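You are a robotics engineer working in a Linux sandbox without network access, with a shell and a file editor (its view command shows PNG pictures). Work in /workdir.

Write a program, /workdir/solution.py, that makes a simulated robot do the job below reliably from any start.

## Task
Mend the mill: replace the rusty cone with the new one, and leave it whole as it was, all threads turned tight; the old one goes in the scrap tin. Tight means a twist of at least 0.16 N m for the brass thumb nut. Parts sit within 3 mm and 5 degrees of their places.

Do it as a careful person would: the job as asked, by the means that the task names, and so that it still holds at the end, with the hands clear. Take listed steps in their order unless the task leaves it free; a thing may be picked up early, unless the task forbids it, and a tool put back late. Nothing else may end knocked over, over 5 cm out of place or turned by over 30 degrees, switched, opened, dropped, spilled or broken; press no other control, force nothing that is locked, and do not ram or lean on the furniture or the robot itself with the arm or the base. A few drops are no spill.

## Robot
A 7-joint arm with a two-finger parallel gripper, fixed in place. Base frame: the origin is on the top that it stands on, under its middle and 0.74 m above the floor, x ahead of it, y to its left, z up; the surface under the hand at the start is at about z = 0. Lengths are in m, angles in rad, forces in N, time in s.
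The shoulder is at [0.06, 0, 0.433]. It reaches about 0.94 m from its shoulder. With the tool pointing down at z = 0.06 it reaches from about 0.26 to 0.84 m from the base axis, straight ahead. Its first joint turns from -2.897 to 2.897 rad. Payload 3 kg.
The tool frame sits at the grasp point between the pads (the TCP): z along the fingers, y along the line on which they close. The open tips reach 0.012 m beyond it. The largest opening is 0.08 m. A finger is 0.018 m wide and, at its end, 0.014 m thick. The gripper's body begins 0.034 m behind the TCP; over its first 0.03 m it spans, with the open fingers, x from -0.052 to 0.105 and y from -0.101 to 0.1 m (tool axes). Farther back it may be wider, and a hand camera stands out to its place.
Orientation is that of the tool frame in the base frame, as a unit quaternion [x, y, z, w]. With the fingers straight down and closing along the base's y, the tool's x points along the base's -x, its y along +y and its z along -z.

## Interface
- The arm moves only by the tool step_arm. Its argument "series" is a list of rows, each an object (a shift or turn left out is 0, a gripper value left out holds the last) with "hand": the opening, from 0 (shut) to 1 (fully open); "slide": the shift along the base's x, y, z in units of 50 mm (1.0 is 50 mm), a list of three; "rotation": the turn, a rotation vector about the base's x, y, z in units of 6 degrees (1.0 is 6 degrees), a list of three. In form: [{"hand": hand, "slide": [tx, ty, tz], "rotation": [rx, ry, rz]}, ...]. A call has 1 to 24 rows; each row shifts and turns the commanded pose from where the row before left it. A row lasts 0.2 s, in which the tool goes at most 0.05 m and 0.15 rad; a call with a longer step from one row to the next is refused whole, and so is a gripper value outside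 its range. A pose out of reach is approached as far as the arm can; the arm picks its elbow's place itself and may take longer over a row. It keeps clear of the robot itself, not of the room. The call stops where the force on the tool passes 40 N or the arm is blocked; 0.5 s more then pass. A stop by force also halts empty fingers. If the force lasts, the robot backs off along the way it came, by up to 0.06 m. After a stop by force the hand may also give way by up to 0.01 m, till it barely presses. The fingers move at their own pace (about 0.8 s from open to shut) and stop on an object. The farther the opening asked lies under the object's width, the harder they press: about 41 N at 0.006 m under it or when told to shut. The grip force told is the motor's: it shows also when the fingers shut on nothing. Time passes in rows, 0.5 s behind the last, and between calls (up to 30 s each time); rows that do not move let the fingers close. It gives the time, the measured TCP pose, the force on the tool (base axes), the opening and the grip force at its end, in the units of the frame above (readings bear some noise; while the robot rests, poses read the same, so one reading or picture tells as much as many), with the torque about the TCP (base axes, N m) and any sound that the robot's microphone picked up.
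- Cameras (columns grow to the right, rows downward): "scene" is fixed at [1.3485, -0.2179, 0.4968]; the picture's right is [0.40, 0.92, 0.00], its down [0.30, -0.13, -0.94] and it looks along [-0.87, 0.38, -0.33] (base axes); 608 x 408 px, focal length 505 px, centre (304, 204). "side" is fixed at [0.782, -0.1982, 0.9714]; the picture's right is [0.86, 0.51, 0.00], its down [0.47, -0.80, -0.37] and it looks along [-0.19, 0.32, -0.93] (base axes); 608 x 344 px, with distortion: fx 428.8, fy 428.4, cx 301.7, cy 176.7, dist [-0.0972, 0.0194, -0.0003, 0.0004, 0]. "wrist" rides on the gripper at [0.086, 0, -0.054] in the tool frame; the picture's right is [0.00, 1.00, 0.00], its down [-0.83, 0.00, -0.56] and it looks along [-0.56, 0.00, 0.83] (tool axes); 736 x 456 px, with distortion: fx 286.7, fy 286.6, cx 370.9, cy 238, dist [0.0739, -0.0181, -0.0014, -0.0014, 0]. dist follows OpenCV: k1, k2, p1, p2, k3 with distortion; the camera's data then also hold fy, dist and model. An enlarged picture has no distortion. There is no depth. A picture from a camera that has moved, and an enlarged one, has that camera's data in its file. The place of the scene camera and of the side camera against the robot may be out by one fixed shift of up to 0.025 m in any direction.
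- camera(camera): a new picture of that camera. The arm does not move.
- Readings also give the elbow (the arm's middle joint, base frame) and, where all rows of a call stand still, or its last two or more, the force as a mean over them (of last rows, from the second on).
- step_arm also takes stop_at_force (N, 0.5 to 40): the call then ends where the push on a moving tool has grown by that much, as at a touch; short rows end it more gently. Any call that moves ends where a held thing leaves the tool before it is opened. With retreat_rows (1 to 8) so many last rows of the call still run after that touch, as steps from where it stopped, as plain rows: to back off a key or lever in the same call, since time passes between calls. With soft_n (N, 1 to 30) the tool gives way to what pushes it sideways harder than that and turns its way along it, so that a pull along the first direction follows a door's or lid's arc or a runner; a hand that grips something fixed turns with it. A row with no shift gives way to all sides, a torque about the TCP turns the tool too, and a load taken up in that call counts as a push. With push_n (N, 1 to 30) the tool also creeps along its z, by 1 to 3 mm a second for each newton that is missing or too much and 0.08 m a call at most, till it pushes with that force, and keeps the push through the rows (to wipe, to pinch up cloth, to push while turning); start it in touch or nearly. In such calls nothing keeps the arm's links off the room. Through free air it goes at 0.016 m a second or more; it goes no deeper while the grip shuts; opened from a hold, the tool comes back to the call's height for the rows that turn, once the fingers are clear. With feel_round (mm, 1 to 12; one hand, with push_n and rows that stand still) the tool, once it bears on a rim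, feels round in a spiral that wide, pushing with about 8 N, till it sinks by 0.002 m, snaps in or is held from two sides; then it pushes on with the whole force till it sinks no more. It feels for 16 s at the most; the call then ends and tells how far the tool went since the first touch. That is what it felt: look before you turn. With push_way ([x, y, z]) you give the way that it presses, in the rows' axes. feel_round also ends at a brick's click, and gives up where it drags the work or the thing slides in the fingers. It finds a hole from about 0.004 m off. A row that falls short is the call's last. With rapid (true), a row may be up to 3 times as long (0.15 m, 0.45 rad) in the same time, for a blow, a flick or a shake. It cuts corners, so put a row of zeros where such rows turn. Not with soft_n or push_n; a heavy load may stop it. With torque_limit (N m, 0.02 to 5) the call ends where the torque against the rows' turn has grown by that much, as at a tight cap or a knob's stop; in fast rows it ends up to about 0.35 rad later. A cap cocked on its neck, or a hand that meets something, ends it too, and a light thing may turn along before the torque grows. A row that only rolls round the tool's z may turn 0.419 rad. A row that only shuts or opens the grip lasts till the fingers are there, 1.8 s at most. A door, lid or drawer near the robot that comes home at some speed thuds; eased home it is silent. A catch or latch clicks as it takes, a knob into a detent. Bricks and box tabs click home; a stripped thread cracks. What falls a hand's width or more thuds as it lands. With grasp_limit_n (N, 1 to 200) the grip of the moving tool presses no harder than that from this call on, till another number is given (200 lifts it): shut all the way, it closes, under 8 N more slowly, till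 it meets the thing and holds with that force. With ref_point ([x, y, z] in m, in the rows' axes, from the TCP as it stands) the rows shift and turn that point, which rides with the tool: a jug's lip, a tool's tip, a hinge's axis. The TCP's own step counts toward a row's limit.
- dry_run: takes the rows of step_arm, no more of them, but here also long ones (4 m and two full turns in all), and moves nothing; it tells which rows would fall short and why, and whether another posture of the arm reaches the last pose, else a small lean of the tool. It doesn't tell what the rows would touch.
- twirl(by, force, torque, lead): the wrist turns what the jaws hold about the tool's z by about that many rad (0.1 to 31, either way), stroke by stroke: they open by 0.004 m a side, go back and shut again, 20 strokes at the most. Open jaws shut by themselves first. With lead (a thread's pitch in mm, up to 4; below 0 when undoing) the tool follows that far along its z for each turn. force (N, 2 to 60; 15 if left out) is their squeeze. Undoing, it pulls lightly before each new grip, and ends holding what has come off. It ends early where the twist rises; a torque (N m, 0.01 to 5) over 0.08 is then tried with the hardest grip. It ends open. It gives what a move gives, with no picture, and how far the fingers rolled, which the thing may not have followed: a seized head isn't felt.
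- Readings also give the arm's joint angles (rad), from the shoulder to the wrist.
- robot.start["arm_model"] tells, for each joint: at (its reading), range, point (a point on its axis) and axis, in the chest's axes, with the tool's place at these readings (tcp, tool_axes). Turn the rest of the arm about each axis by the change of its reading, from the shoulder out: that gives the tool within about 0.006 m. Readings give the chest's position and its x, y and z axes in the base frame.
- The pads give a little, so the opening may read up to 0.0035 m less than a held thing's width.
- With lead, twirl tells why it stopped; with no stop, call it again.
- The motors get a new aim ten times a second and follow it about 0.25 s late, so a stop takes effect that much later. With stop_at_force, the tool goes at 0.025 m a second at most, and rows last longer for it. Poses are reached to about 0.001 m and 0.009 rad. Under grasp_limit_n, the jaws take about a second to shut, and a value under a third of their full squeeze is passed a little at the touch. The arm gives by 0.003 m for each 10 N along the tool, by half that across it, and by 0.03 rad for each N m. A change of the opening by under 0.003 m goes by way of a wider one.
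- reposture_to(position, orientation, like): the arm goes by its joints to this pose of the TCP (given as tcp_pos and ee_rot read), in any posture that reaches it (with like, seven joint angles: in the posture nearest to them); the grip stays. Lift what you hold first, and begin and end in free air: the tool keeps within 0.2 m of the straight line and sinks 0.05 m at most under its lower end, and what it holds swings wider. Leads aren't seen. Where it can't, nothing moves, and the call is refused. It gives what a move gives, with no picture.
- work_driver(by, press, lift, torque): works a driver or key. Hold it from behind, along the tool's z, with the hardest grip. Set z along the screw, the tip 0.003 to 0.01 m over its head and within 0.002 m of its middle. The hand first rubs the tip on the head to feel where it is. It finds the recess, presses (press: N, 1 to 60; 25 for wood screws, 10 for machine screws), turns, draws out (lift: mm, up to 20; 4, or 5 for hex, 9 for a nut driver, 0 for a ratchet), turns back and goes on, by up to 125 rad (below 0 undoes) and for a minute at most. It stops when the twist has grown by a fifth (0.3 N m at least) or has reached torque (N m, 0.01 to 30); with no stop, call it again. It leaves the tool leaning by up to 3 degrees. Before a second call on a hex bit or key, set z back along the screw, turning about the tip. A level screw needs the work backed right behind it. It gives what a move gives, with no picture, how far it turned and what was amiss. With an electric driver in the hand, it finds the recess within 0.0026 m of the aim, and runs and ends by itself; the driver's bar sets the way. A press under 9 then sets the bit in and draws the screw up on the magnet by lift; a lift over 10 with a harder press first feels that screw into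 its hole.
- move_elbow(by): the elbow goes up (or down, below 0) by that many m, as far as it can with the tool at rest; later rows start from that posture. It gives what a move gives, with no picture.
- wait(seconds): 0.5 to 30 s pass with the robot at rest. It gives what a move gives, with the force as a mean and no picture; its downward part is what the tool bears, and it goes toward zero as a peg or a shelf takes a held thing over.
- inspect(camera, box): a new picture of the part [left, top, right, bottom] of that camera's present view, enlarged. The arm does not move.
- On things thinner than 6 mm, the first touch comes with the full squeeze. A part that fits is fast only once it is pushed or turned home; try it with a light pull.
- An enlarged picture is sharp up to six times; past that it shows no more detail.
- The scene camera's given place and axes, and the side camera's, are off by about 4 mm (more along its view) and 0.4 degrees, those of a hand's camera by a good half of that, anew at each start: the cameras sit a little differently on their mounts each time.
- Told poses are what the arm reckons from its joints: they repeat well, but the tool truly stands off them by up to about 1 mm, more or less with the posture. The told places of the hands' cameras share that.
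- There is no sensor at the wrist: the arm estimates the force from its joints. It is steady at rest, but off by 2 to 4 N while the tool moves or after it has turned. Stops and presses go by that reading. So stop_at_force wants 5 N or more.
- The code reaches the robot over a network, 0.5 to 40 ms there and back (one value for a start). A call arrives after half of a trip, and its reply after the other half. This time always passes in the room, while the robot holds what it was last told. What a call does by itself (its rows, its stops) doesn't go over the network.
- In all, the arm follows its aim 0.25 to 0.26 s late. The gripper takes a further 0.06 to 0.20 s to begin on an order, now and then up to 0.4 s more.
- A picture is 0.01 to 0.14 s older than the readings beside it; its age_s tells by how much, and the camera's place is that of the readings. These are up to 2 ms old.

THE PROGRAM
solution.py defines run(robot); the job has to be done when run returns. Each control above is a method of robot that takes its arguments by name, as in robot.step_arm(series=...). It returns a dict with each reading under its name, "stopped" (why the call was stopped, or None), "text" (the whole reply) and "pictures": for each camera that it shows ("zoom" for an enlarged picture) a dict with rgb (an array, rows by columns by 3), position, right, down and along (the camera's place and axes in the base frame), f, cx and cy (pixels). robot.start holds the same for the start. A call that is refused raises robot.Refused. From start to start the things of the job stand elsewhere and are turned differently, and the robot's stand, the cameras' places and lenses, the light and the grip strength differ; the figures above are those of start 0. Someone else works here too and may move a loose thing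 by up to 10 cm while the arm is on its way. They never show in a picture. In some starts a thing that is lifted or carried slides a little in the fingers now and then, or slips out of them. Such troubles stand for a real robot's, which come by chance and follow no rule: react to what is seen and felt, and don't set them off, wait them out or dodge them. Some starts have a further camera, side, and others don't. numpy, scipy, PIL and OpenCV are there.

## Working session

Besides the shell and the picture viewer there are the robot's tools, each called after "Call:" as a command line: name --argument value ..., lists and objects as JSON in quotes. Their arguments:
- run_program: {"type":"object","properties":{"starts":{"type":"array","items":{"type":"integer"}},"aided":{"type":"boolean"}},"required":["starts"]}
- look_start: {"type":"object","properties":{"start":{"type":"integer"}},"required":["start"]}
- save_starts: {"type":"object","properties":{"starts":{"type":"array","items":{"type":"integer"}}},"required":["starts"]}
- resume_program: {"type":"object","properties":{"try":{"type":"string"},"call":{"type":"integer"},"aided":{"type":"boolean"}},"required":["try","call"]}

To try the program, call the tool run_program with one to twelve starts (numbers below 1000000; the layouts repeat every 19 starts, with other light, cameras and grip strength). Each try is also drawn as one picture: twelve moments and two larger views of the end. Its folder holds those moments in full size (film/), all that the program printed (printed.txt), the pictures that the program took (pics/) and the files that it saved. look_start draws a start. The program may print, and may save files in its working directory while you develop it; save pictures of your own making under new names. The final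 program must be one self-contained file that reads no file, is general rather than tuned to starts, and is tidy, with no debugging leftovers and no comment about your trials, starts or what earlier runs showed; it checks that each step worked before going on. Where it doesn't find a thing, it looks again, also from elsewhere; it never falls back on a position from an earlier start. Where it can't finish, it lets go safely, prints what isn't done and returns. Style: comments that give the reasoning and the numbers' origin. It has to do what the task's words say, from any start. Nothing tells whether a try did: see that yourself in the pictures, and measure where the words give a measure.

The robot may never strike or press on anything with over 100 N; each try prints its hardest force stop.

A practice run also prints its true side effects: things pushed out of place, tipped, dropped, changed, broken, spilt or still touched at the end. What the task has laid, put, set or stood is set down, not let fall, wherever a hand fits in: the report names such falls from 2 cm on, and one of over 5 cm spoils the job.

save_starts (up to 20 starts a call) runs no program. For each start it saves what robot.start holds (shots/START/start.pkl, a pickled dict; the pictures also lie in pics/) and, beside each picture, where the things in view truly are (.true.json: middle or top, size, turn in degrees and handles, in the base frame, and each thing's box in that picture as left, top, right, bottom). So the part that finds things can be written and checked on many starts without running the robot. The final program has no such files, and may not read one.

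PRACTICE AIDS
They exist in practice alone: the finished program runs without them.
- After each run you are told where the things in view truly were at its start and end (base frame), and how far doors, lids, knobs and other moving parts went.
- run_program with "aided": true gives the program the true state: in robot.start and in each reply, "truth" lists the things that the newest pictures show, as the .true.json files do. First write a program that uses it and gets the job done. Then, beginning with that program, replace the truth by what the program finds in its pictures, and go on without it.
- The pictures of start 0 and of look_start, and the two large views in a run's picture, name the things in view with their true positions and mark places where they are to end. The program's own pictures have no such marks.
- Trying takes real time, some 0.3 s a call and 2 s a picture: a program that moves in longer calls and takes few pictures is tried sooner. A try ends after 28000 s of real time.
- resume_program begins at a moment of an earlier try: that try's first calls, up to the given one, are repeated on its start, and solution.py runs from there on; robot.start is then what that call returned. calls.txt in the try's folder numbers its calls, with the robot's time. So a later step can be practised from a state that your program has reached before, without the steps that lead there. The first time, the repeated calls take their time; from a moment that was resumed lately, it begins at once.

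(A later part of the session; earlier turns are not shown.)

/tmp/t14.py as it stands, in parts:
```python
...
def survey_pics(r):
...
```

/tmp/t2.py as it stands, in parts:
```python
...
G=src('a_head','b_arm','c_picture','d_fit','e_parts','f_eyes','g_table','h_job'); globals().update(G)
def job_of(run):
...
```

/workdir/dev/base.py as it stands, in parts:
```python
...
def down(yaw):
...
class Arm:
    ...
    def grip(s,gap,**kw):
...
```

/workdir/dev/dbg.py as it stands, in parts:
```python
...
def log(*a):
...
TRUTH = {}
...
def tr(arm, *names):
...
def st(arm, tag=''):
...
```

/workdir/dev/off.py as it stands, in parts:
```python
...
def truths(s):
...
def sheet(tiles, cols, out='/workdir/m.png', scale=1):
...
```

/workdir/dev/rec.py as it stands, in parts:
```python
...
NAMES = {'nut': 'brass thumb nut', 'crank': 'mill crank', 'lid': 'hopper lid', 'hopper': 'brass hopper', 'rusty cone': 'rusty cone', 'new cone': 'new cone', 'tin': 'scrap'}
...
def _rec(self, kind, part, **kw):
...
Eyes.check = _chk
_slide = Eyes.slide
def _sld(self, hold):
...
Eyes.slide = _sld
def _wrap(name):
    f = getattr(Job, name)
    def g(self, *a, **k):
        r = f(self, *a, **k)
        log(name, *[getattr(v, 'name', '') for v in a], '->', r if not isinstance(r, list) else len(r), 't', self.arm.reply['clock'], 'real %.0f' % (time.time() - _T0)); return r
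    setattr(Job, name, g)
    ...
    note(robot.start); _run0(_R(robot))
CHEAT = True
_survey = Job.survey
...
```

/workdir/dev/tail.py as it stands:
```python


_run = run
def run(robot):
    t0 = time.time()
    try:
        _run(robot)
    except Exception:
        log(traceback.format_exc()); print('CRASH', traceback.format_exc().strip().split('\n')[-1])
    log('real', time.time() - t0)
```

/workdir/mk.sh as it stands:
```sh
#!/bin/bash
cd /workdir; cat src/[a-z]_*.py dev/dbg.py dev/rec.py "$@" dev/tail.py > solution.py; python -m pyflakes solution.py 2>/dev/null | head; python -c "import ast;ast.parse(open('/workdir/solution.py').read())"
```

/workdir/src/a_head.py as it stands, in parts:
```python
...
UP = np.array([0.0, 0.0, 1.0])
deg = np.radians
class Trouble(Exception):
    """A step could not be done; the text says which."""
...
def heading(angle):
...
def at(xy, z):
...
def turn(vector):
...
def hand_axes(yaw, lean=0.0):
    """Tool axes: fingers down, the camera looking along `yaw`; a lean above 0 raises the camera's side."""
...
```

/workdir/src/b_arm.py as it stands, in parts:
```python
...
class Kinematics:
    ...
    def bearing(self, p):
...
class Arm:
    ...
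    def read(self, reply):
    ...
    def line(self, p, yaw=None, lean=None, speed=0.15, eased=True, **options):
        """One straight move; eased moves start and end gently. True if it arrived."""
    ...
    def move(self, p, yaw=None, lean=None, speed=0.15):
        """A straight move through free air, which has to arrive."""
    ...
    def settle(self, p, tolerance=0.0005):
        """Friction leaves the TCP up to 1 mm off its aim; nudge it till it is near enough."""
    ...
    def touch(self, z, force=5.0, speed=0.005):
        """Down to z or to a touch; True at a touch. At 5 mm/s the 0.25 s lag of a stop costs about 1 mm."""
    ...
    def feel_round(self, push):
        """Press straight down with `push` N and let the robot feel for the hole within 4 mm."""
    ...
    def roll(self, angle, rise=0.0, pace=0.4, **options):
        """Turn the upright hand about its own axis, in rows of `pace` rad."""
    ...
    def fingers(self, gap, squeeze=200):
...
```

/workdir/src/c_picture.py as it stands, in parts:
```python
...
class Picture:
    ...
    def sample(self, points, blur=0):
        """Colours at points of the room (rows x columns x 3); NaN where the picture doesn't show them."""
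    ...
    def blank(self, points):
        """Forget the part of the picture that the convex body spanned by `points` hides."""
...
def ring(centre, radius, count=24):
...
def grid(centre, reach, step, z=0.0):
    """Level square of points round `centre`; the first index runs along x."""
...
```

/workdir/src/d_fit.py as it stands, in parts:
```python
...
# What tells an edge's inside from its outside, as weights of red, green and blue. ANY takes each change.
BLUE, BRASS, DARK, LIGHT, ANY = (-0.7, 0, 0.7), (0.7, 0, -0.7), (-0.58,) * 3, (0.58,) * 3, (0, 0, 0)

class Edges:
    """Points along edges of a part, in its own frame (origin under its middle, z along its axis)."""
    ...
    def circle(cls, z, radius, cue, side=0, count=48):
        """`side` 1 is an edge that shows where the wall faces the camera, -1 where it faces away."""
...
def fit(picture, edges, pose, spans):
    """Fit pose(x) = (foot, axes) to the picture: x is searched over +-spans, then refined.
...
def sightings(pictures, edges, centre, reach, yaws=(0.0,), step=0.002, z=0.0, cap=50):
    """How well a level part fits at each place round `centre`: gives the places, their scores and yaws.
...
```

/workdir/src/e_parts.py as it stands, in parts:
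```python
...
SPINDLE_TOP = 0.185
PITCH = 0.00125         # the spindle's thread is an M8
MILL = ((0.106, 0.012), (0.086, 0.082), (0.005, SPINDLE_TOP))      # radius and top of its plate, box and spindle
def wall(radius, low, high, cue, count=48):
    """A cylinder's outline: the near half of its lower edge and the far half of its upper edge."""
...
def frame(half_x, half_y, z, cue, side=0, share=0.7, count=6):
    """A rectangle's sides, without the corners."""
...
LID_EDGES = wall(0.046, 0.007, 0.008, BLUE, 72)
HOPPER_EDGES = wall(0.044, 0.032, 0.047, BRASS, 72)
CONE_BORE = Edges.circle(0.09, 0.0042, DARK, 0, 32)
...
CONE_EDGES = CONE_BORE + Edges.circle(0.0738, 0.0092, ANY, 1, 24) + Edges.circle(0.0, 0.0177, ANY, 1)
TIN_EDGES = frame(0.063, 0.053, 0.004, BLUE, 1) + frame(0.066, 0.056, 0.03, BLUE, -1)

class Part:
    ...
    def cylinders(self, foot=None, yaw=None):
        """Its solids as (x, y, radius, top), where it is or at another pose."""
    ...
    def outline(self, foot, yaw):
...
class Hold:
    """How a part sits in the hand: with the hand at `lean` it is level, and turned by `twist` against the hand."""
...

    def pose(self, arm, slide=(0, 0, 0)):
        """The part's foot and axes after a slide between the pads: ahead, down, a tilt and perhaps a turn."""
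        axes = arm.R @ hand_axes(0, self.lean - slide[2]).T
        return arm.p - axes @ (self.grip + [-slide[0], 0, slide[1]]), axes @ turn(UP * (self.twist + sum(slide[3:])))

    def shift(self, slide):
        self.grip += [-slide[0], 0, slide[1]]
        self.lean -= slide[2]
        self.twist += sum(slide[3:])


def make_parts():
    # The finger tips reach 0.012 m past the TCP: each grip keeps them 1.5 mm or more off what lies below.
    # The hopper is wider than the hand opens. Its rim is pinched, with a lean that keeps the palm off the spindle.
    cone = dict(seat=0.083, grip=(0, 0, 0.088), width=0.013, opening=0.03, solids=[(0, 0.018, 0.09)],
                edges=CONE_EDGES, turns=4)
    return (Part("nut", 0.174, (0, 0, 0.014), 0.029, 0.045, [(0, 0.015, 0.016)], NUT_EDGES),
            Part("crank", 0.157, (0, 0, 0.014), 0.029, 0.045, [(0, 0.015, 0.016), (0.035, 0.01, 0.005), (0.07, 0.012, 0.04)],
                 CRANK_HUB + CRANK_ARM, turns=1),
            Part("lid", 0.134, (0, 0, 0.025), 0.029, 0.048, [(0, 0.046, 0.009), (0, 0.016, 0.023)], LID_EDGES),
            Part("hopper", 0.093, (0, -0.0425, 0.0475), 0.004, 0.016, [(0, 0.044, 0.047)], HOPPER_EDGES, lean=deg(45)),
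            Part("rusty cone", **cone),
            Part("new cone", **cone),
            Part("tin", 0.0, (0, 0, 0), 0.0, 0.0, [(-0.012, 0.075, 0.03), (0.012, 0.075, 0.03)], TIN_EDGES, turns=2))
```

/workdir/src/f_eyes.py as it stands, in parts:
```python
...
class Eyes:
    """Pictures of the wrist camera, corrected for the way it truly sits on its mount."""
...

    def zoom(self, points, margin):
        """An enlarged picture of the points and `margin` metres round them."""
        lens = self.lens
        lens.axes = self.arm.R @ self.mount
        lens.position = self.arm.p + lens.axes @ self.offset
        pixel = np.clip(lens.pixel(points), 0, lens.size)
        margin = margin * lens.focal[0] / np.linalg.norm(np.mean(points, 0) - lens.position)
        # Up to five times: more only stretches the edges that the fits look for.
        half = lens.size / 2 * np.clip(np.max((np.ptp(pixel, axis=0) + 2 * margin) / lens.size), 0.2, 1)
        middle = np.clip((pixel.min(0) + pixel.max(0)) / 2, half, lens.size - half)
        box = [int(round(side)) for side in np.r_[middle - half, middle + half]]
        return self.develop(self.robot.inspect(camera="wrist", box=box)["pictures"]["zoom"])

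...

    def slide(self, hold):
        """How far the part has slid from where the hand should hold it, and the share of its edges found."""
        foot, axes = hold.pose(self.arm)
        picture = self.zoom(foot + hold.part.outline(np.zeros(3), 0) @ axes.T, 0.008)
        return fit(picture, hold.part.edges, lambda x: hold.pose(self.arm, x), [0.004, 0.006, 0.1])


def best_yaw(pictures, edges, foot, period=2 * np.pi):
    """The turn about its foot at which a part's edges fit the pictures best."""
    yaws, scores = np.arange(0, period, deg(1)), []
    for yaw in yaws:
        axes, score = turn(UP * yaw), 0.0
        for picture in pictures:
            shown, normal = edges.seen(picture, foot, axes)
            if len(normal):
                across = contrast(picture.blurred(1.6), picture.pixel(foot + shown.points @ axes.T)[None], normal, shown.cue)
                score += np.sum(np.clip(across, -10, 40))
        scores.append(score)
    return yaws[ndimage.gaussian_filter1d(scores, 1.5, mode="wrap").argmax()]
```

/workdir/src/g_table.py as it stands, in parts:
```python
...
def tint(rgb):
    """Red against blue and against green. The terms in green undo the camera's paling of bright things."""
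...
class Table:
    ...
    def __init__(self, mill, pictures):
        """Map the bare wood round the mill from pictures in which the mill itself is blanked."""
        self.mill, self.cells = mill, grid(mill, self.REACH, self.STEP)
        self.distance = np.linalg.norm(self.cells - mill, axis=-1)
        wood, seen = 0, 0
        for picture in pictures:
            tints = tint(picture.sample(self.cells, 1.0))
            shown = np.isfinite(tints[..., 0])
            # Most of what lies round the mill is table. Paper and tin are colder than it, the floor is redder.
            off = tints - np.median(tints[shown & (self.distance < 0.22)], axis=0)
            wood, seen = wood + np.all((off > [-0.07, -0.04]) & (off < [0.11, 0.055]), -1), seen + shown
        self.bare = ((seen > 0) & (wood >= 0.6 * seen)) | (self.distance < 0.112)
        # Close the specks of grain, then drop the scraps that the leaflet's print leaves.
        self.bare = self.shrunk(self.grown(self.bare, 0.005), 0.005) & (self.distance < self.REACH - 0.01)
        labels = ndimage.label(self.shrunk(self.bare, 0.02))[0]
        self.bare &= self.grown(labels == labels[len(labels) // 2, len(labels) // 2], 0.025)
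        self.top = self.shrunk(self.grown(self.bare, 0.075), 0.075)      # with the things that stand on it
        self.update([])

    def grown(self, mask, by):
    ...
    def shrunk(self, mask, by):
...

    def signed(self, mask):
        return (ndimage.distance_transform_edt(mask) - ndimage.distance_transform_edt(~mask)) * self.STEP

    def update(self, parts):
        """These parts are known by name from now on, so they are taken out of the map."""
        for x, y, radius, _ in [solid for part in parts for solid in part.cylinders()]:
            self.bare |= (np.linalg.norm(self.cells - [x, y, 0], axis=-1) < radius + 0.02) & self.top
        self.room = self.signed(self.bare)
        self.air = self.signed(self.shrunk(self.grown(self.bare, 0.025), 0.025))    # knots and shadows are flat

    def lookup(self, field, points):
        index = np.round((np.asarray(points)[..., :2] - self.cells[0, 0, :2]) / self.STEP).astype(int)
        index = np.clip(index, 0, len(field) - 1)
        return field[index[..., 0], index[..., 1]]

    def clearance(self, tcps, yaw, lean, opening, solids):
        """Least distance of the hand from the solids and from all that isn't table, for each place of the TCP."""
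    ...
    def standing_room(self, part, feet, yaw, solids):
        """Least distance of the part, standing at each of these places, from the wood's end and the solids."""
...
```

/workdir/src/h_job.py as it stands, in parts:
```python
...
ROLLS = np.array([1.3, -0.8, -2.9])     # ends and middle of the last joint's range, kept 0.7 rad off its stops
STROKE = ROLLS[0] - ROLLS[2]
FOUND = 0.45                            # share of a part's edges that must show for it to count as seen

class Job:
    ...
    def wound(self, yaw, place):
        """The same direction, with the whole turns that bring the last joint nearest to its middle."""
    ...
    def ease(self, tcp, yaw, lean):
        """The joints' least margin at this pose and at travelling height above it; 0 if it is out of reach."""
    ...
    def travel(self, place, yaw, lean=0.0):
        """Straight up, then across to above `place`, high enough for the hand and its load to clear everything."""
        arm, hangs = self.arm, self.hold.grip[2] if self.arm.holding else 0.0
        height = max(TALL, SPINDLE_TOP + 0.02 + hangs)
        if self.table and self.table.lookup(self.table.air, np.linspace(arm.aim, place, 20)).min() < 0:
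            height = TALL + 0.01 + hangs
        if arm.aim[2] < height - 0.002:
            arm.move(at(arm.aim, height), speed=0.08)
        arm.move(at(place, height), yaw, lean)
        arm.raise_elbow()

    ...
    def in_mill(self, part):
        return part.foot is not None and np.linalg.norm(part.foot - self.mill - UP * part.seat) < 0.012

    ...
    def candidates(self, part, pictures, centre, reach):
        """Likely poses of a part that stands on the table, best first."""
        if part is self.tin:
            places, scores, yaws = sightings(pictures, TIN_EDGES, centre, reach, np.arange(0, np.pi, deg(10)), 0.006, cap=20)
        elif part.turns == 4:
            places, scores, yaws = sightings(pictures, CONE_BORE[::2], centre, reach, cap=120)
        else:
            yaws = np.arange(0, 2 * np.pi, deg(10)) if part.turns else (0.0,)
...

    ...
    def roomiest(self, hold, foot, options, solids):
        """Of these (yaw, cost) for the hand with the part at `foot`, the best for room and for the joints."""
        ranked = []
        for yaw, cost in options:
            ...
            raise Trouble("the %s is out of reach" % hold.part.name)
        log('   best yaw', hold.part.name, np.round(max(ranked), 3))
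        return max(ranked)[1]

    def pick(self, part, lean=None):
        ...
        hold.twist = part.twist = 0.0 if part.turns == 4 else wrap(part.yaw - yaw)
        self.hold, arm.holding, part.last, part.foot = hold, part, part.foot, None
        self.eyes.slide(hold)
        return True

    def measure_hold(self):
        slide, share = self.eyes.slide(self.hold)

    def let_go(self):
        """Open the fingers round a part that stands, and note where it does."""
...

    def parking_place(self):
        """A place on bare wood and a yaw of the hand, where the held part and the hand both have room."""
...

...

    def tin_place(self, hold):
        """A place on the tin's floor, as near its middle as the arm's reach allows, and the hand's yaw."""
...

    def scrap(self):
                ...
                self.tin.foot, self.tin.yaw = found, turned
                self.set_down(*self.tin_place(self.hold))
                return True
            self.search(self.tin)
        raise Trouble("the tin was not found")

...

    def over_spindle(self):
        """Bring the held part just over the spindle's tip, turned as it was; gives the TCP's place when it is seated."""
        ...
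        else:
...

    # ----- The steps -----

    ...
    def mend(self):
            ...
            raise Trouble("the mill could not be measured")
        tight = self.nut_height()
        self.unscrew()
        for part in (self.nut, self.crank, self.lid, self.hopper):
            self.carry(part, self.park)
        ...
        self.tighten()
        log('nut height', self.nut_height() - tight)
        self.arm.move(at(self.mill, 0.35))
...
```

View /workdir/m.png

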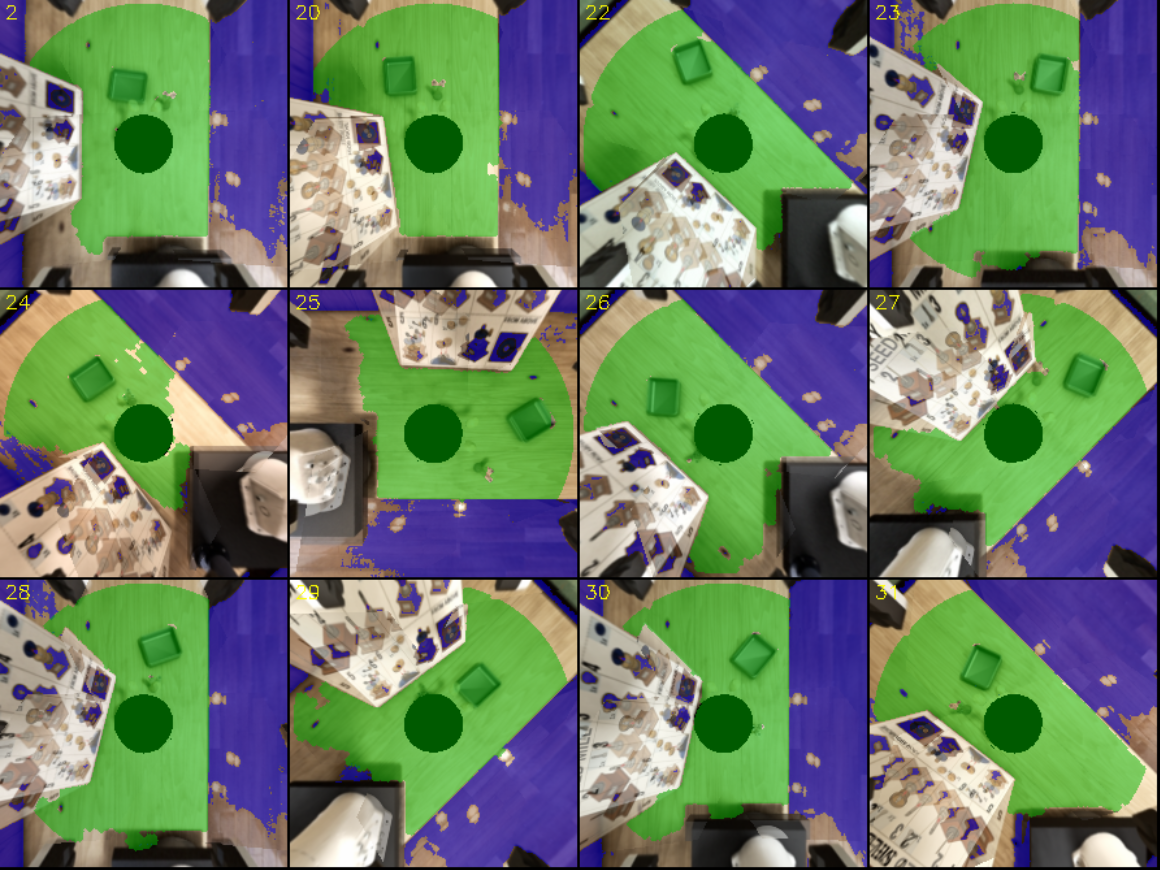

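```bash
cd /workdir && cat > /tmp/t15.py <<'E'
import sys; sys.path.insert(0,'/tmp')
from t14 import *
for s in (24,22,2,29):
    r='/workdir/runs/027_start%d'%s; j=job_of(r); tb=j.table; Rm=turn(UP*j.mill_yaw)
    for pic in survey_pics(r)[:2]:
        for radius, top in MILL: pic.blank(np.vstack([ring(j.mill, radius), ring(j.mill + UP * top, radius)]))
        t=tint(pic.sample(tb.cells,1.0)); shown=np.isfinite(t[...,0]); med=np.median(t[shown&(tb.distance<0.22)],axis=0)
        pts=np.array([[0,-0.15,0],[0,-0.22,0],[-0.15,-0.2,0],[0.15,-0.22,0],[-0.14,0,0],[0,0.3,0],[-0.1,0.35,0]])@Rm.T+j.mill
        c=pic.sample(pts[None],1.0)[0]
        print(s,[(tuple(int(v) for v in a),tuple(round(float(v),2) for v in tint(a)-med)) for a in c if np.isfinite(a[0])])
E
python /tmp/t15.py
```

```text
24 [((253, 226, 180), (-0.04, -0.04)), ((254, 238, 195), (-0.08, -0.08)), ((253, 231, 187), (-0.06, -0.06)), ((254, 225, 178), (-0.03, -0.04)), ((254, 225, 177), (-0.02, -0.03))]
24 [((254, 214, 166), (-0.01, -0.01)), ((224, 213, 195), (-0.29, -0.12)), ((220, 194, 166), (-0.2, -0.07))]
22 [((220, 218, 187), (-0.01, 0.0)), ((230, 229, 199), (-0.01, 0.01)), ((227, 226, 197), (-0.02, 0.0)), ((222, 221, 186), (0.01, 0.0)), ((214, 213, 179), (-0.02, -0.01))]
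22 [((210, 207, 173), (-0.03, -0.0)), ((209, 204, 166), (0.0, 0.0)), ((241, 250, 243), (-0.1, -0.01)), ((175, 164, 139), (-0.11, 0.0))]
2 [((238, 228, 202), (0.0, -0.0)), ((252, 242, 218), (0.02, 0.0)), ((246, 235, 211), (0.01, 0.0)), ((247, 234, 208), (0.02, 0.01)), ((233, 223, 198), (-0.01, -0.01))]
2 [((231, 218, 192), (-0.0, 0.0)), ((249, 248, 243), (-0.07, -0.02)), ((254, 254, 253), (-0.08, -0.02))]
29 [((223, 204, 169), (0.0, 0.0)), ((235, 218, 184), (0.01, 0.01)), ((226, 208, 174), (-0.0, 0.0)), ((226, 207, 171), (0.02, 0.01)), ((218, 200, 167), (-0.02, -0.01))]
29 [((227, 207, 170), (-0.02, -0.01)), ((232, 212, 174), (-0.02, -0.0)), ((230, 209, 170), (-0.01, 0.0)), ((254, 254, 242), (-0.13, -0.05)), ((183, 177, 166), (-0.29, -0.09))]
```

```bash
cd /workdir && git init -q 2>/dev/null; printf 'runs\nshots\nstart0\n*.png\n*.pkl\n' > .gitignore; git add -A >/dev/null 2>&1; git -c user.name=a -c user.email=a@b commit -qm "first working job" ; python - <<'E'
import re
def sub(f,a,b,n=1):
    s=open(f).read(); assert s.count(a)>=1,(f,a); open(f,'w').write(s.replace(a,b) if n==0 else s.replace(a,b,n))
f='src/g_table.py'
sub(f,'''        wood, seen = 0, 0
        for picture in pictures:
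            tints = tint(picture.sample(self.cells, 1.0))
            shown = np.isfinite(tints[..., 0])
            # Most of what lies round the mill is table. Paper and tin are colder than it, the floor is redder.
            off = tints - np.median(tints[shown & (self.distance < 0.22)], axis=0)
            wood, seen = wood + np.all((off > [-0.07, -0.04]) & (off < [0.11, 0.055]), -1), seen + shown
        self.bare = ((seen > 0) & (wood >= 0.6 * seen)) | (self.distance < 0.112)
        # Close the specks of grain, then drop the scraps that the leaflet's print leaves.
        self.bare = self.shrunk(self.grown(self.bare, 0.005), 0.005) & (self.distance < self.REACH - 0.01)
        labels = ndimage.label(self.shrunk(self.bare, 0.02))[0]
        self.bare &= self.grown(labels == labels[len(labels) // 2, len(labels) // 2], 0.025)
        self.top = self.shrunk(self.grown(self.bare, 0.075), 0.075)      # with the things that stand on it
        self.update([])
''','''        wood, red, seen = 0, 0, 0
        for picture in pictures:
            rgb = picture.sample(self.cells, 1.0)
            shown = np.isfinite(rgb[..., 0])
            # Most of what lies round the mill is table. Paper and tin are colder than it, the floor is redder.
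            off = tint(rgb) - np.median(tint(rgb[shown & (self.distance < 0.22)]), axis=0)
            # In a patch of sun red is clipped, and only green against blue tells.
            sunlit = (rgb[..., 0] > 250) & (np.abs(off[..., 0] - off[..., 1]) < 0.03)
            wood = wood + (np.all((off > [-0.07, -0.04]) & (off < [0.11, 0.055]), -1) | sunlit)
            red, seen = red + np.all(off > [-0.07, 0.055], -1), seen + shown
        most = np.maximum(0.6 * seen, 1)
        # Close the specks of grain and glare, then drop the scraps that the leaflet's print leaves.
        self.bare = self.closed((wood >= most) | (self.distance < 0.112), 0.005) & (self.distance < self.REACH - 0.01)
        labels = ndimage.label(self.shrunk(self.bare, 0.02))[0]
        self.bare &= self.grown(labels == labels[len(labels) // 2, len(labels) // 2], 0.025)
        self.floor = self.grown(self.shrunk(self.closed(red >= most, 0.025) & (self.distance < 0.5), 0.08), 0.08)
        self.top = self.closed(self.bare, 0.075)      # with the things that stand on it
        self.update([])
''')
sub(f,'''    def signed(self''','''    def closed(self, mask, by):
        return self.shrunk(self.grown(mask, by), by)

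    def signed(self''')
sub(f,"self.air = self.signed(self.shrunk(self.grown(self.bare, 0.025), 0.025))    # knots and shadows are flat",
"self.air = self.signed(self.closed(self.bare | self.floor, 0.025))      # knots and shadows are flat")
f='src/e_parts.py'
sub(f,"HOPPER_EDGES = wall(0.044, 0.032, 0.047, BRASS, 72)",
"""HOPPER_EDGES = (wall(0.044, 0.032, 0.047, BRASS, 72) + Edges.circle(0.047, 0.0423, ANY, 1, 72)
                + Edges.circle(0.034, 0.0423, ANY, -1, 72) + Edges.circle(0.007, 0.015, ANY, -1, 24))""")
sub(f,"TIN_EDGES = frame(0.063, 0.053, 0.004, BLUE, 1) + frame(0.066, 0.056, 0.03, BLUE, -1)","TIN_EDGES = frame(0.064, 0.054, 0.029, STEEL, count=8)")
sub(f,'''    def pose(self, arm, slide=(0, 0, 0)):
        """The part's foot and axes after a slide between the pads: ahead, down, a tilt and perhaps a turn."""
        axes = arm.R @ hand_axes(0, self.lean - slide[2]).T
        return arm.p - axes @ (self.grip + [-slide[0], 0, slide[1]]), axes @ turn(UP * (self.twist + sum(slide[3:])))

    def shift(self, slide):
        self.grip += [-slide[0], 0, slide[1]]
        self.lean -= slide[2]
        self.twist += sum(slide[3:])
''','''    def foot(self, tcp, yaw):
        return tcp - turn(UP * yaw) @ self.grip
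''')
sub(f,"(0, 0, 0.025), 0.029, 0.048","(0, 0, 0.023), 0.029, 0.048")
sub(f,"(0, -0.0425, 0.0475)","(0.0018, -0.0425, 0.0475)")
f='src/d_fit.py'
sub(f,"BLUE, BRASS, DARK, LIGHT, ANY = (-0.7, 0, 0.7), (0.7, 0, -0.7), (-0.58,) * 3, (0.58,) * 3, (0, 0, 0)","BLUE, BRASS, STEEL, DARK, ANY = (-0.7, 0, 0.7), (0.7, 0, -0.7), (-0.9, 0, 0.4), (-0.58,) * 3, (0, 0, 0)")
f='src/f_eyes.py'
sub(f,'''        margin = margin * lens.focal[0] / np.linalg.norm(np.mean(points, 0) - lens.position)
        # Up to five times: more only stretches the edges that the fits look for.
        half = lens.size / 2 * np.clip(np.max((np.ptp(pixel, axis=0) + 2 * margin) / lens.size), 0.2, 1)
''','''        scale = lens.focal[0] / np.linalg.norm(np.mean(points, 0) - lens.position)
        # Up to five times and `finest` px/m: more only stretches the edges that the fits look for.
        part = np.max((np.ptp(pixel, axis=0) + 2 * margin * scale) / lens.size)
        half = lens.size / 2 * np.clip(part, max(0.2, scale / finest), 1)
''')
sub(f,"def zoom(self, points, margin):","def zoom(self, points, margin, finest=4500):")
s=open(f).read(); a=s.index("    def slide(self, hold):"); b=s.index("def best_yaw")
s=s[:a]+'''    def height(self, part, foot, yaw, span):
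        """How far the part stands above that pose on the spindle, and the share of its edges found."""
        picture = self.zoom(part.outline(foot, yaw)[-24:], span + 0.004)
        x, share = fit(picture, part.edges, lambda x: (foot + UP * x[0], turn(UP * yaw)), [span])
        return x[0], share


'''+s[b:]
open(f,'w').write(s)
E
python - <<'E'
import sys; sys.path.insert(0,'/tmp')
from t14 import *
tiles=[]
for r in sorted(glob.glob('/workdir/runs/027_*'),key=num):
    j=job_of(r); pics=survey_pics(r)
    for pic in pics:
        for radius, top in MILL: pic.blank(np.vstack([ring(j.mill, radius), ring(j.mill + UP * top, radius)]))
        for part in j.parts[:5]: pic.blank(part.outline(part.foot,part.yaw))
    j.table=tb=Table(j.mill,pics); th=truths(num(r))
    for cap in (20,30,45):
        pl,sc,ya=sightings(pics, TIN_EDGES, j.mill, 0.48, np.arange(0, np.pi, deg(10)), 0.005, cap=cap); sc=sc*tb.lookup(tb.top,pl)
        d=np.linalg.norm(pl[...,:2]-th['scrap']['top'][:2],axis=-1); print(num(r),cap,'%.2f/%.2f e%.0f'%(sc[d<0.012].max(),sc[d>0.03].max(),1e3*d.ravel()[sc.argmax()]),end=' | ')
    print()
    tb.update([j.tin,j.new])
    tiles.append(np.dstack([tb.bare*120+(tb.air>0)*100,tb.bare*120+(tb.air>0)*100,tb.floor*255])[::-1,::-1])
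sheet(tiles,6,scale=0.8)
E
```

```text
2 20 0.80/0.50 e1 | 2 30 0.75/0.44 e1 | 2 45 0.67/0.37 e4 | 
20 20 0.76/0.62 e14 | 20 30 0.68/0.55 e14 | 20 45 0.57/0.45 e4 | 
22 20 0.63/0.64 e34 | 22 30 0.59/0.60 e33 | 22 45 0.56/0.55 e7 | 
23 20 0.69/0.60 e25 | 23 30 0.66/0.58 e25 | 23 45 0.63/0.52 e8 | 
24 20 0.72/0.62 e14 | 24 30 0.67/0.59 e14 | 24 45 0.63/0.54 e13 | 
25 20 0.72/0.70 e21 | 25 30 0.65/0.64 e21 | 25 45 0.59/0.59 e26 | 
26 20 0.82/0.68 e1 | 26 30 0.77/0.59 e1 | 26 45 0.67/0.53 e1 | 
27 20 0.74/0.77 e23 | 27 30 0.71/0.69 e23 | 27 45 0.66/0.64 e23 | 
28 20 0.68/0.62 e15 | 28 30 0.62/0.56 e15 | 28 45 0.53/0.50 e15 | 
29 20 0.71/0.56 e18 | 29 30 0.65/0.52 e3 | 29 45 0.61/0.46 e3 | 
30 20 0.69/0.59 e12 | 30 30 0.60/0.53 e12 | 30 45 0.53/0.45 e12 | 
31 20 0.65/0.57 e11 | 31 30 0.59/0.53 e11 | 31 45 0.53/0.48 e11 | bash: git: command not found
```

View /workdir/m.png

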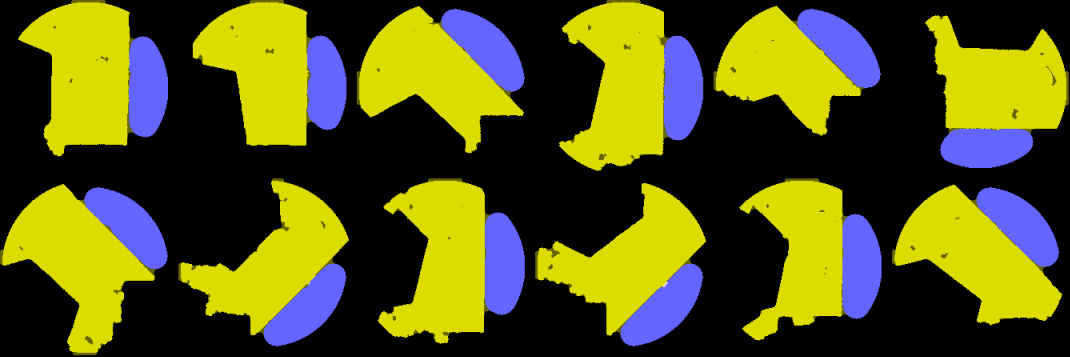

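```bash
cd /workdir && mkdir -p bak && cp -r src bak/src1 && python - <<'E'
import sys; sys.path.insert(0,'/tmp')
from t14 import *
M={'old':frame(0.063, 0.053, 0.004, BLUE, 1) + frame(0.066, 0.056, 0.03, BLUE, -1),'new':frame(0.063, 0.053, 0.004, BLUE, 1) + frame(0.064, 0.054, 0.029, BLUE, -1),'rim':frame(0.064, 0.054, 0.029, BLUE, 0)}
res={k:[] for k in M}
for r in sorted(glob.glob('/workdir/runs/027_*'),key=num):
    j=job_of(r); pics=survey_pics(r)
    for pic in pics:
        for radius, top in MILL: pic.blank(np.vstack([ring(j.mill, radius), ring(j.mill + UP * top, radius)]))
        for part in j.parts[:5]: pic.blank(part.outline(part.foot,part.yaw))
    j.table=tb=Table(j.mill,pics); th=truths(num(r))
    for k,e in M.items():
        pl,sc,ya=sightings(pics, e, j.mill, 0.48, np.arange(0, np.pi, deg(10)), 0.006, cap=20); sc=sc*tb.lookup(tb.top,pl)
        d=np.linalg.norm(pl[...,:2]-th['scrap']['top'][:2],axis=-1); res[k].append((sc[d<0.012].max(),sc[d>0.06].max(),1e3*d.ravel()[sc.argmax()]))
for k in M: print(k); print(np.round(np.array(res[k]).T,2))
E
```

```text
old
[[ 0.88  0.9   0.8   0.72  0.87  0.88  0.87  0.88  0.85  0.81  0.85  0.89]
 [ 0.29  0.37  0.39  0.43  0.44  0.29  0.33  0.33  0.38  0.38  0.38  0.35]
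 [ 5.21  4.78 10.23  2.85  3.92  6.76  2.38  7.29 13.11  0.34  5.73  9.05]]
new
[[0.9  0.9  0.79 0.82 0.85 0.84 0.88 0.85 0.82 0.81 0.83 0.79]
 [0.28 0.38 0.4  0.41 0.42 0.28 0.36 0.41 0.37 0.36 0.39 0.36]
 [5.21 4.78 6.03 5.26 3.92 0.77 2.38 7.29 9.67 0.34 5.73 9.05]]
rim
[[0.85 0.81 0.89 0.83 0.76 0.7  0.86 0.83 0.85 0.83 0.88 0.76]
 [0.28 0.35 0.42 0.51 0.41 0.31 0.38 0.37 0.43 0.36 0.43 0.37]
 [5.21 8.32 6.03 3.77 4.15 5.24 4.52 2.99 9.34 0.34 2.8  1.98]]
```

```bash
cd /workdir && python - <<'E'
def sub(f,a,b,n=1):
    s=open(f).read(); assert s.count(a)>=1,(f,a); open(f,'w').write(s.replace(a,b) if n==0 else s.replace(a,b,n))
def between(f,a,b,new):
    s=open(f).read(); i=s.index(a); j=s.index(b,i) if b else len(s); open(f,'w').write(s[:i]+new+s[j:])
sub('src/e_parts.py',"TIN_EDGES =","TIN_OUTLINE = frame(0.063, 0.053, 0.004, BLUE, 1) + frame(0.064, 0.054, 0.029, BLUE, -1)\nTIN_EDGES =")
sub('src/e_parts.py',"PITCH =","NUT_REST = 0.182        # the foot of the loose nut, where it rests on the thread's start\nPITCH =")
f='src/h_job.py'
sub(f,"sightings(pictures, TIN_EDGES,","sightings(pictures, TIN_OUTLINE,")
sub(f,"FOUND = 0.45                            #","SLIDE = 0.014                           # no part is gripped deeper, so none slides farther and stays held\nFOUND = 0.55                            #")
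sub(f,"np.linspace(arm.aim, place, 20)).min() < 0:","np.linspace(arm.aim, place, 20)).min() < 0.09:")
sub(f,"return part.foot is not None and np.linalg.norm(part.foot - self.mill - UP * part.seat) < 0.012","return part.foot is not None and np.linalg.norm((part.foot - self.mill)[:2]) < 0.008")
sub(f,"        self.eyes.slide(hold)\n","")
between(f,"    def measure_hold","    def parking_place",'''    def let_go(self, height):
        """Open the fingers round a part that stands at this height, and note where it does."""
        arm, part = self.arm, self.hold.part
        part.foot, part.yaw = at(self.hold.foot(arm.p, arm.yaw), height), arm.yaw + self.hold.twist
        arm.fingers(part.opening)

    def set_down(self, foot, yaw):
        """Stand the held part at that place, with the hand at that yaw. False if something is in the way."""
        arm, hold = self.arm, self.hold
        tcp = hold.tcp(foot, yaw)
        self.travel(tcp, yaw, hold.lean)
        arm.move(tcp + UP * 0.05, speed=0.1)
        if arm.touch(tcp[2] + SLIDE + 0.003, force=8, speed=0.02) or not arm.touch(tcp[2] - 0.008):
            return False
        self.let_go(foot[2])
        return True

''')
between(f,"    def parking_place","    def tin_place",'''    def parking_place(self, hold):
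        """A place on bare wood and a yaw of the hand, where the held part and the hand both have room."""
        part, table = hold.part, self.table
        feet = grid(self.mill, 0.34, 0.015).reshape(-1, 3)
        feet = feet[table.lookup(table.room, feet) > 0.02]
        feet = feet[table.lookup(table.air, np.linspace(feet, self.mill, 12)).min(0) > 0.04]
        # Near the mill is best, but away from the table's edge and from the cone, which a nudge would topple.
        merit = 0.1 * np.minimum(table.lookup(table.room, feet), 0.08) - 0.06 * np.linalg.norm(feet - self.mill, axis=1)
        if self.new.foot is not None and not self.in_mill(self.new):
            merit += 0.07 * np.minimum(np.linalg.norm(feet - self.new.foot, axis=1), 0.18)
        solids, ranked = self.solids(part), []
        for way in np.arange(12) * deg(30):
            tcps = hold.tcp(feet, way)
            room = np.minimum(table.clearance(tcps, way, hold.lean, part.opening + 0.01, solids),
                              table.standing_room(part, feet, way + hold.twist, solids) - 0.005)
            # The joints are at ease with the wrist (0.2 m behind the TCP) 0.42 to 0.7 m from the shoulder's axis.
            wrists = tcps - 0.2 * hand_axes(way, hold.lean)[:, 2] - self.kin.shoulder
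            strain = np.maximum(np.abs(np.linalg.norm(wrists[:, :2], axis=1) - 0.56) - 0.14, 0)
            scores = np.minimum(room, 0.025) + merit - 0.2 * strain
            ranked += [(scores[i], i, way) for i in np.flatnonzero((room > 0.008) & (strain < 0.08))]
        for _, i, way in sorted(ranked, reverse=True):
            yaw = self.wound(way, feet[i])
            if abs(self.kin.bearing(feet[i]) - yaw - ROLLS[1]) < STROKE / 2 and self.ease(hold.tcp(feet[i], yaw), yaw, hold.lean) > 0.2:
                return feet[i], yaw
        raise Trouble("there is no room for the %s" % part.name)

    def park(self):
        """Stand the held part on the table."""
        for _ in range(3):
            foot, yaw = self.parking_place(self.hold)
            if self.set_down(foot, yaw):
                return True
            self.table.block(foot)
        raise Trouble("the %s could not be set down" % self.hold.part.name)

''')
sub(f,'''                self.set_down(*self.tin_place(self.hold))
                return True
''','''                if self.set_down(*self.tin_place(self.hold)):
                    return True
''')
between(f,"    def over_spindle","    # ----- The steps",'''    def thread(self, seat):
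        """Lower the held part down the spindle, turned as it was, till its foot bears at that height."""
        arm, hold, part = self.arm, self.hold, self.hold.part
        turns = np.arange(part.turns or 24) * 2 * np.pi / (part.turns or 24)
        options = [(self.mill_yaw - hold.twist + turned, 8 * bool(turned and not part.turns)) for turned in turns]
        yaw = self.roomiest(hold, at(self.mill, seat), options, self.solids(part, mill=False))
        above, height = hold.tcp(at(self.mill, SPINDLE_TOP + SLIDE + 0.003), yaw), seat + hold.grip[2]
        self.travel(above, yaw, hold.lean)
        arm.move(above, speed=0.08)
        arm.settle(above)
        felt = np.inf
        for _ in range(8):
            if arm.p[2] < height + 0.005 or not arm.touch(height + 0.004, force=7, speed=0.008):
                arm.touch(height - 0.008)
            st(arm, 'lower'); log('   above seat %.4f' % (arm.p[2] - height))
            if arm.p[2] > height + 0.0015:
                arm.feel_round(10)
                st(arm, 'feel'); log('   above seat %.4f' % (arm.p[2] - height))
            # A part that has slid down in the fingers is seated with the hand still high: it sinks no more.
            if arm.p[2] < height + 0.0015 or felt - 0.001 < arm.p[2] < height + SLIDE:
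                return True
            felt = arm.p[2]
        return False

    def mount(self):
        """Put the held part on its seat, and see that it is there."""
        arm, part = self.arm, self.hold.part
        if not self.thread(part.seat):
            return False
        self.let_go(part.seat)
        arm.move(arm.aim + UP * 0.03, speed=0.05)
        rise, share = self.eyes.height(part, self.mill + UP * (part.seat + 0.005), part.yaw, 0.009)
        return True

    def nut_height(self):
        """The height of the nut's foot, found by touching its top with shut fingers."""
        arm = self.arm
        arm.move(at(arm.aim, 0.22), speed=0.05)
        arm.move(at(self.mill, 0.22), self.kin.bearing(self.mill) - ROLLS[1], 0.0)
        arm.fingers(0)
        if not arm.touch(0.195):
            raise Trouble("the nut is not on the spindle")
        height = arm.p[2] - 0.0285      # the nut's height and the tips' reach past the TCP
        st(arm, 'nut top'); log('   nut foot', height)
        arm.move(at(self.mill, 0.22), speed=0.05)
        return height

    def nut_is_free(self):
        """Try the gripped nut with a light pull: 3 mm of the arm's give are 10 N."""
        arm, start, height = self.arm, self.arm.aim, self.arm.p[2]
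        arm.line(at(start, height + 0.003), speed=0.01)
        st(arm, 'pull')
        if arm.p[2] > height + 0.002:
            return True
        arm.line(start, speed=0.02)
        return False

    def grip_nut(self, foot, roll, squeeze):
        """Take a new grip on the nut, whose foot is at that height, with the last joint at `roll`."""
        arm = self.arm
        arm.fingers(0.038)
        arm.roll(self.kin.bearing(self.mill) - roll - arm.yaw)
        arm.move(at(self.mill, foot + self.nut.grip[2]), speed=0.03)
        arm.settle(arm.aim, 0.001)
        if abs(arm.fingers(0, squeeze) - self.nut.width) > 0.003:
            raise Trouble("the fingers did not find the nut")

    def unscrew(self, foot):
        """Turn the nut off from that height, stroke by stroke, and end holding it."""
        arm, nut = self.arm, self.nut
        for stroke in range(14):
            self.grip_nut(foot, ROLLS[0], 30 if stroke else 200)
            arm.roll(STROKE, LEAD)
            st(arm, 'undo'); tr(arm, 'nut')
            foot = min(foot + LEAD, NUT_REST)
            if foot > NUT_REST - 0.001 and self.nut_is_free():
                arm.fingers(0)
                self.hold, arm.holding, nut.foot = Hold(nut, 0.0), nut, None
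                return
        raise Trouble("the nut did not come off")

    def screw_on(self):
        """Set the held nut on the spindle and run it down."""
        arm, foot = self.arm, NUT_REST
        if not self.thread(foot):
            return False
        self.let_go(foot)
        st(arm, 'nut on'); tr(arm, 'nut')
        for _ in range(3):
            # With a light grip, which slips at some 0.2 N m, till the nut is as low as it was.
            while foot > self.tight - LEAD / 2:
                self.grip_nut(max(foot, self.tight), ROLLS[2], 15)
                arm.roll(-STROKE, -LEAD, pace=0.3)
                st(arm, 'in'); tr(arm, 'nut', 'crank')
                foot -= LEAD
            arm.fingers(0.038)
            foot = self.nut_height()
            if foot < self.tight + 0.0006:
                self.nut.foot = self.mill + UP * self.nut.seat
                return True
        raise Trouble("the nut does not run down the thread")

    def tighten(self):
        """Turn slowly with a hard grip till the twist has twice in a row risen to 0.3 N m at once."""
        arm, proofs = self.arm, 0
        for _ in range(8):
            # The arm's estimate of the twist drifts least at this end of the last joint's range.
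            self.grip_nut(self.tight, ROLLS[2], 200)
            yaw = arm.yaw
            arm.roll(-1.2, pace=0.05, torque_limit=0.3)
            st(arm, 'tighten'); tr(arm, 'nut', 'crank'); log('   rolled', yaw - arm.yaw, arm.reply['wrist_torque'])
            proofs = proofs + 1 if "torque" in (arm.reply["stopped"] or "") and yaw - arm.yaw < 0.6 else 0
            if proofs == 2:
                arm.fingers(0.045)
                return
        raise Trouble("the nut did not come tight")

''')
sub(f,"SLIDE =","LEAD = PITCH * STROKE / (2 * np.pi)\nSLIDE =")
sub(f,'''        tight = self.nut_height()
        self.unscrew()
''','''        self.tight = self.nut_height()
        self.unscrew(self.tight)
''')
sub(f,"log('nut height', self.nut_height() - tight)","log('nut height', self.nut_height() - self.tight)")
sub(f,"self.hold, arm.holding, part.last, part.foot = hold, part, part.foot, None","self.hold, arm.holding, part.foot = hold, part, None")
sub(f,"        log('   best yaw', hold.part.name, np.round(max(ranked), 3))\n","        log('   best yaw', hold.part.name, np.round(max(ranked), 3))\n")
sub('src/g_table.py','''    def lookup(self''','''    def block(self, place):
        """Something unknown is in the way here."""
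        self.bare &= np.linalg.norm(self.cells - at(place, 0), axis=-1) > 0.04
        self.update([])

    def lookup(self''')
f='dev/rec.py'
between(f,"_slide = Eyes.slide","def _wrap",'''_height = Eyes.height
def _hgt(self, part, foot, yaw, span):
    x, share = _height(self, part, foot, yaw, span)
    _rec(self, 'height', part, foot=foot, yaw=yaw, span=span, out=(x, share))
    t = TRUTH.get(NAMES[part.name])
    log('  height', part.name, 'above seat %.1f' % ((foot[2] + x - part.seat) * 1e3), 'share %.2f' % share, t and (t['foot_top_z'], t['yaw'], t['tilt']))
    return x, share
Eyes.height = _hgt
''')
sub(f,"CHEAT = True","CHEAT = False")
E
cat > /tmp/t16.py <<'E'
import sys; sys.path.insert(0,'/tmp')
from t14 import *
G['log']=lambda *a:None
tiles=[]
for r in sorted(glob.glob('/workdir/runs/%s_*'%sys.argv[1]),key=num):
    j=job_of(r); pics=survey_pics(r)
    for pic in pics:
        for radius, top in MILL: pic.blank(np.vstack([ring(j.mill, radius), ring(j.mill + UP * top, radius)]))
        for part in j.parts[:5]: pic.blank(part.outline(part.foot,part.yaw))
    j.table=tb=Table(j.mill,pics); tb.update([j.tin,j.new])
    im=cv2.resize(np.dstack([tb.bare*120+(tb.air>0)*100]*3).astype(np.uint8),None,fx=2,fy=2)
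    def px(p): return tuple(int(v) for v in np.round(2*(np.array(p[:2])-tb.cells[0,0,:2])/tb.STEP)[::-1])
    t0=time.time()
    for part,col in zip(j.parts[:4],((200,150,0),(0,0,0),(0,0,255),(255,120,0))):
        h=Hold(part,part.lean); part.foot=None
        try: part.foot,yaw=j.parking_place(h); part.yaw=yaw
        except Trouble as e: print(num(r),e); continue
        t=h.tcp(part.foot,yaw); cv2.line(im,px(t),px(t-0.1*heading(yaw)),col,1)
        print('%d:%.3f/%.2f'%(num(r),tb.clearance(t,yaw,h.lean,part.opening,j.solids(part)),j.ease(t,yaw,h.lean)),end=' ')
        for x,y,rad,_ in part.cylinders(): cv2.circle(im,px([x,y]),int(rad*400),col,2)
    print('%.1fs'%(time.time()-t0))
    for x,y,rad,_ in j.new.cylinders()+j.tin.cylinders()+[(*j.mill[:2],0.106,0)]: cv2.circle(im,px([x,y]),int(rad*400),(255,0,0),1)
    cv2.circle(im,px(j.kin.shoulder),136,(255,0,255),1)
    im=im[::-1,::-1][50:-50,50:-50].copy(); cv2.putText(im,str(num(r)),(3,14),0,0.5,(255,255,0),1); tiles.append(im)
sheet(tiles,4,scale=0.8)
E
python /tmp/t16.py 027
```

```text
2:0.027/0.41 2:0.032/0.72 2:0.024/0.29 2:0.032/0.55 0.8s
20:0.027/0.50 20:0.027/0.80 20:0.030/0.61 20:0.032/0.55 0.8s
22:0.025/0.67 22:0.033/0.67 22:0.026/0.84 22:0.040/0.50 0.7s
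23:0.027/0.67 23:0.032/0.39 23:0.029/0.82 23:0.031/0.56 0.7s
24:0.031/0.74 24:0.027/0.39 24:0.033/0.78 24:0.037/0.52 0.7s
25:0.030/0.74 25:0.023/0.78 25:0.026/0.44 25:0.046/0.53 0.7s
26:0.027/0.70 26:0.030/0.84 26:0.036/0.45 26:0.028/0.53 0.8s
27:0.025/0.54 27:0.029/0.83 27:0.033/0.29 27:0.037/0.47 0.7s
28:0.027/0.57 28:0.032/0.84 28:0.036/0.28 28:0.023/0.46 0.8s
29:0.025/0.42 29:0.028/0.69 29:0.027/0.61 29:0.037/0.67 0.8s
30:0.027/0.69 30:0.027/0.68 30:0.026/0.45 30:0.024/0.43 0.6s
31:0.025/0.84 31:0.032/0.49 31:0.030/0.72 31:0.042/0.60 0.9s
```

View /workdir/m.png

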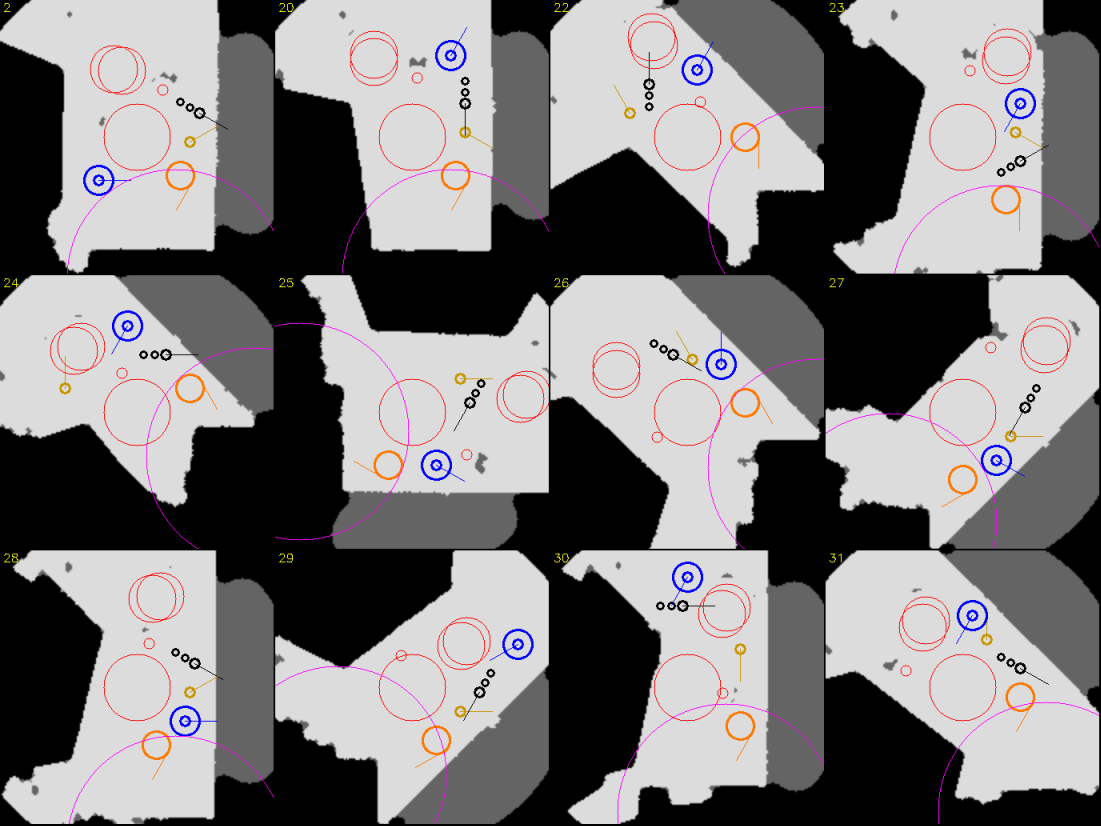

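```bash
cd /workdir && ./mk.sh
```

```text
(no output)
```

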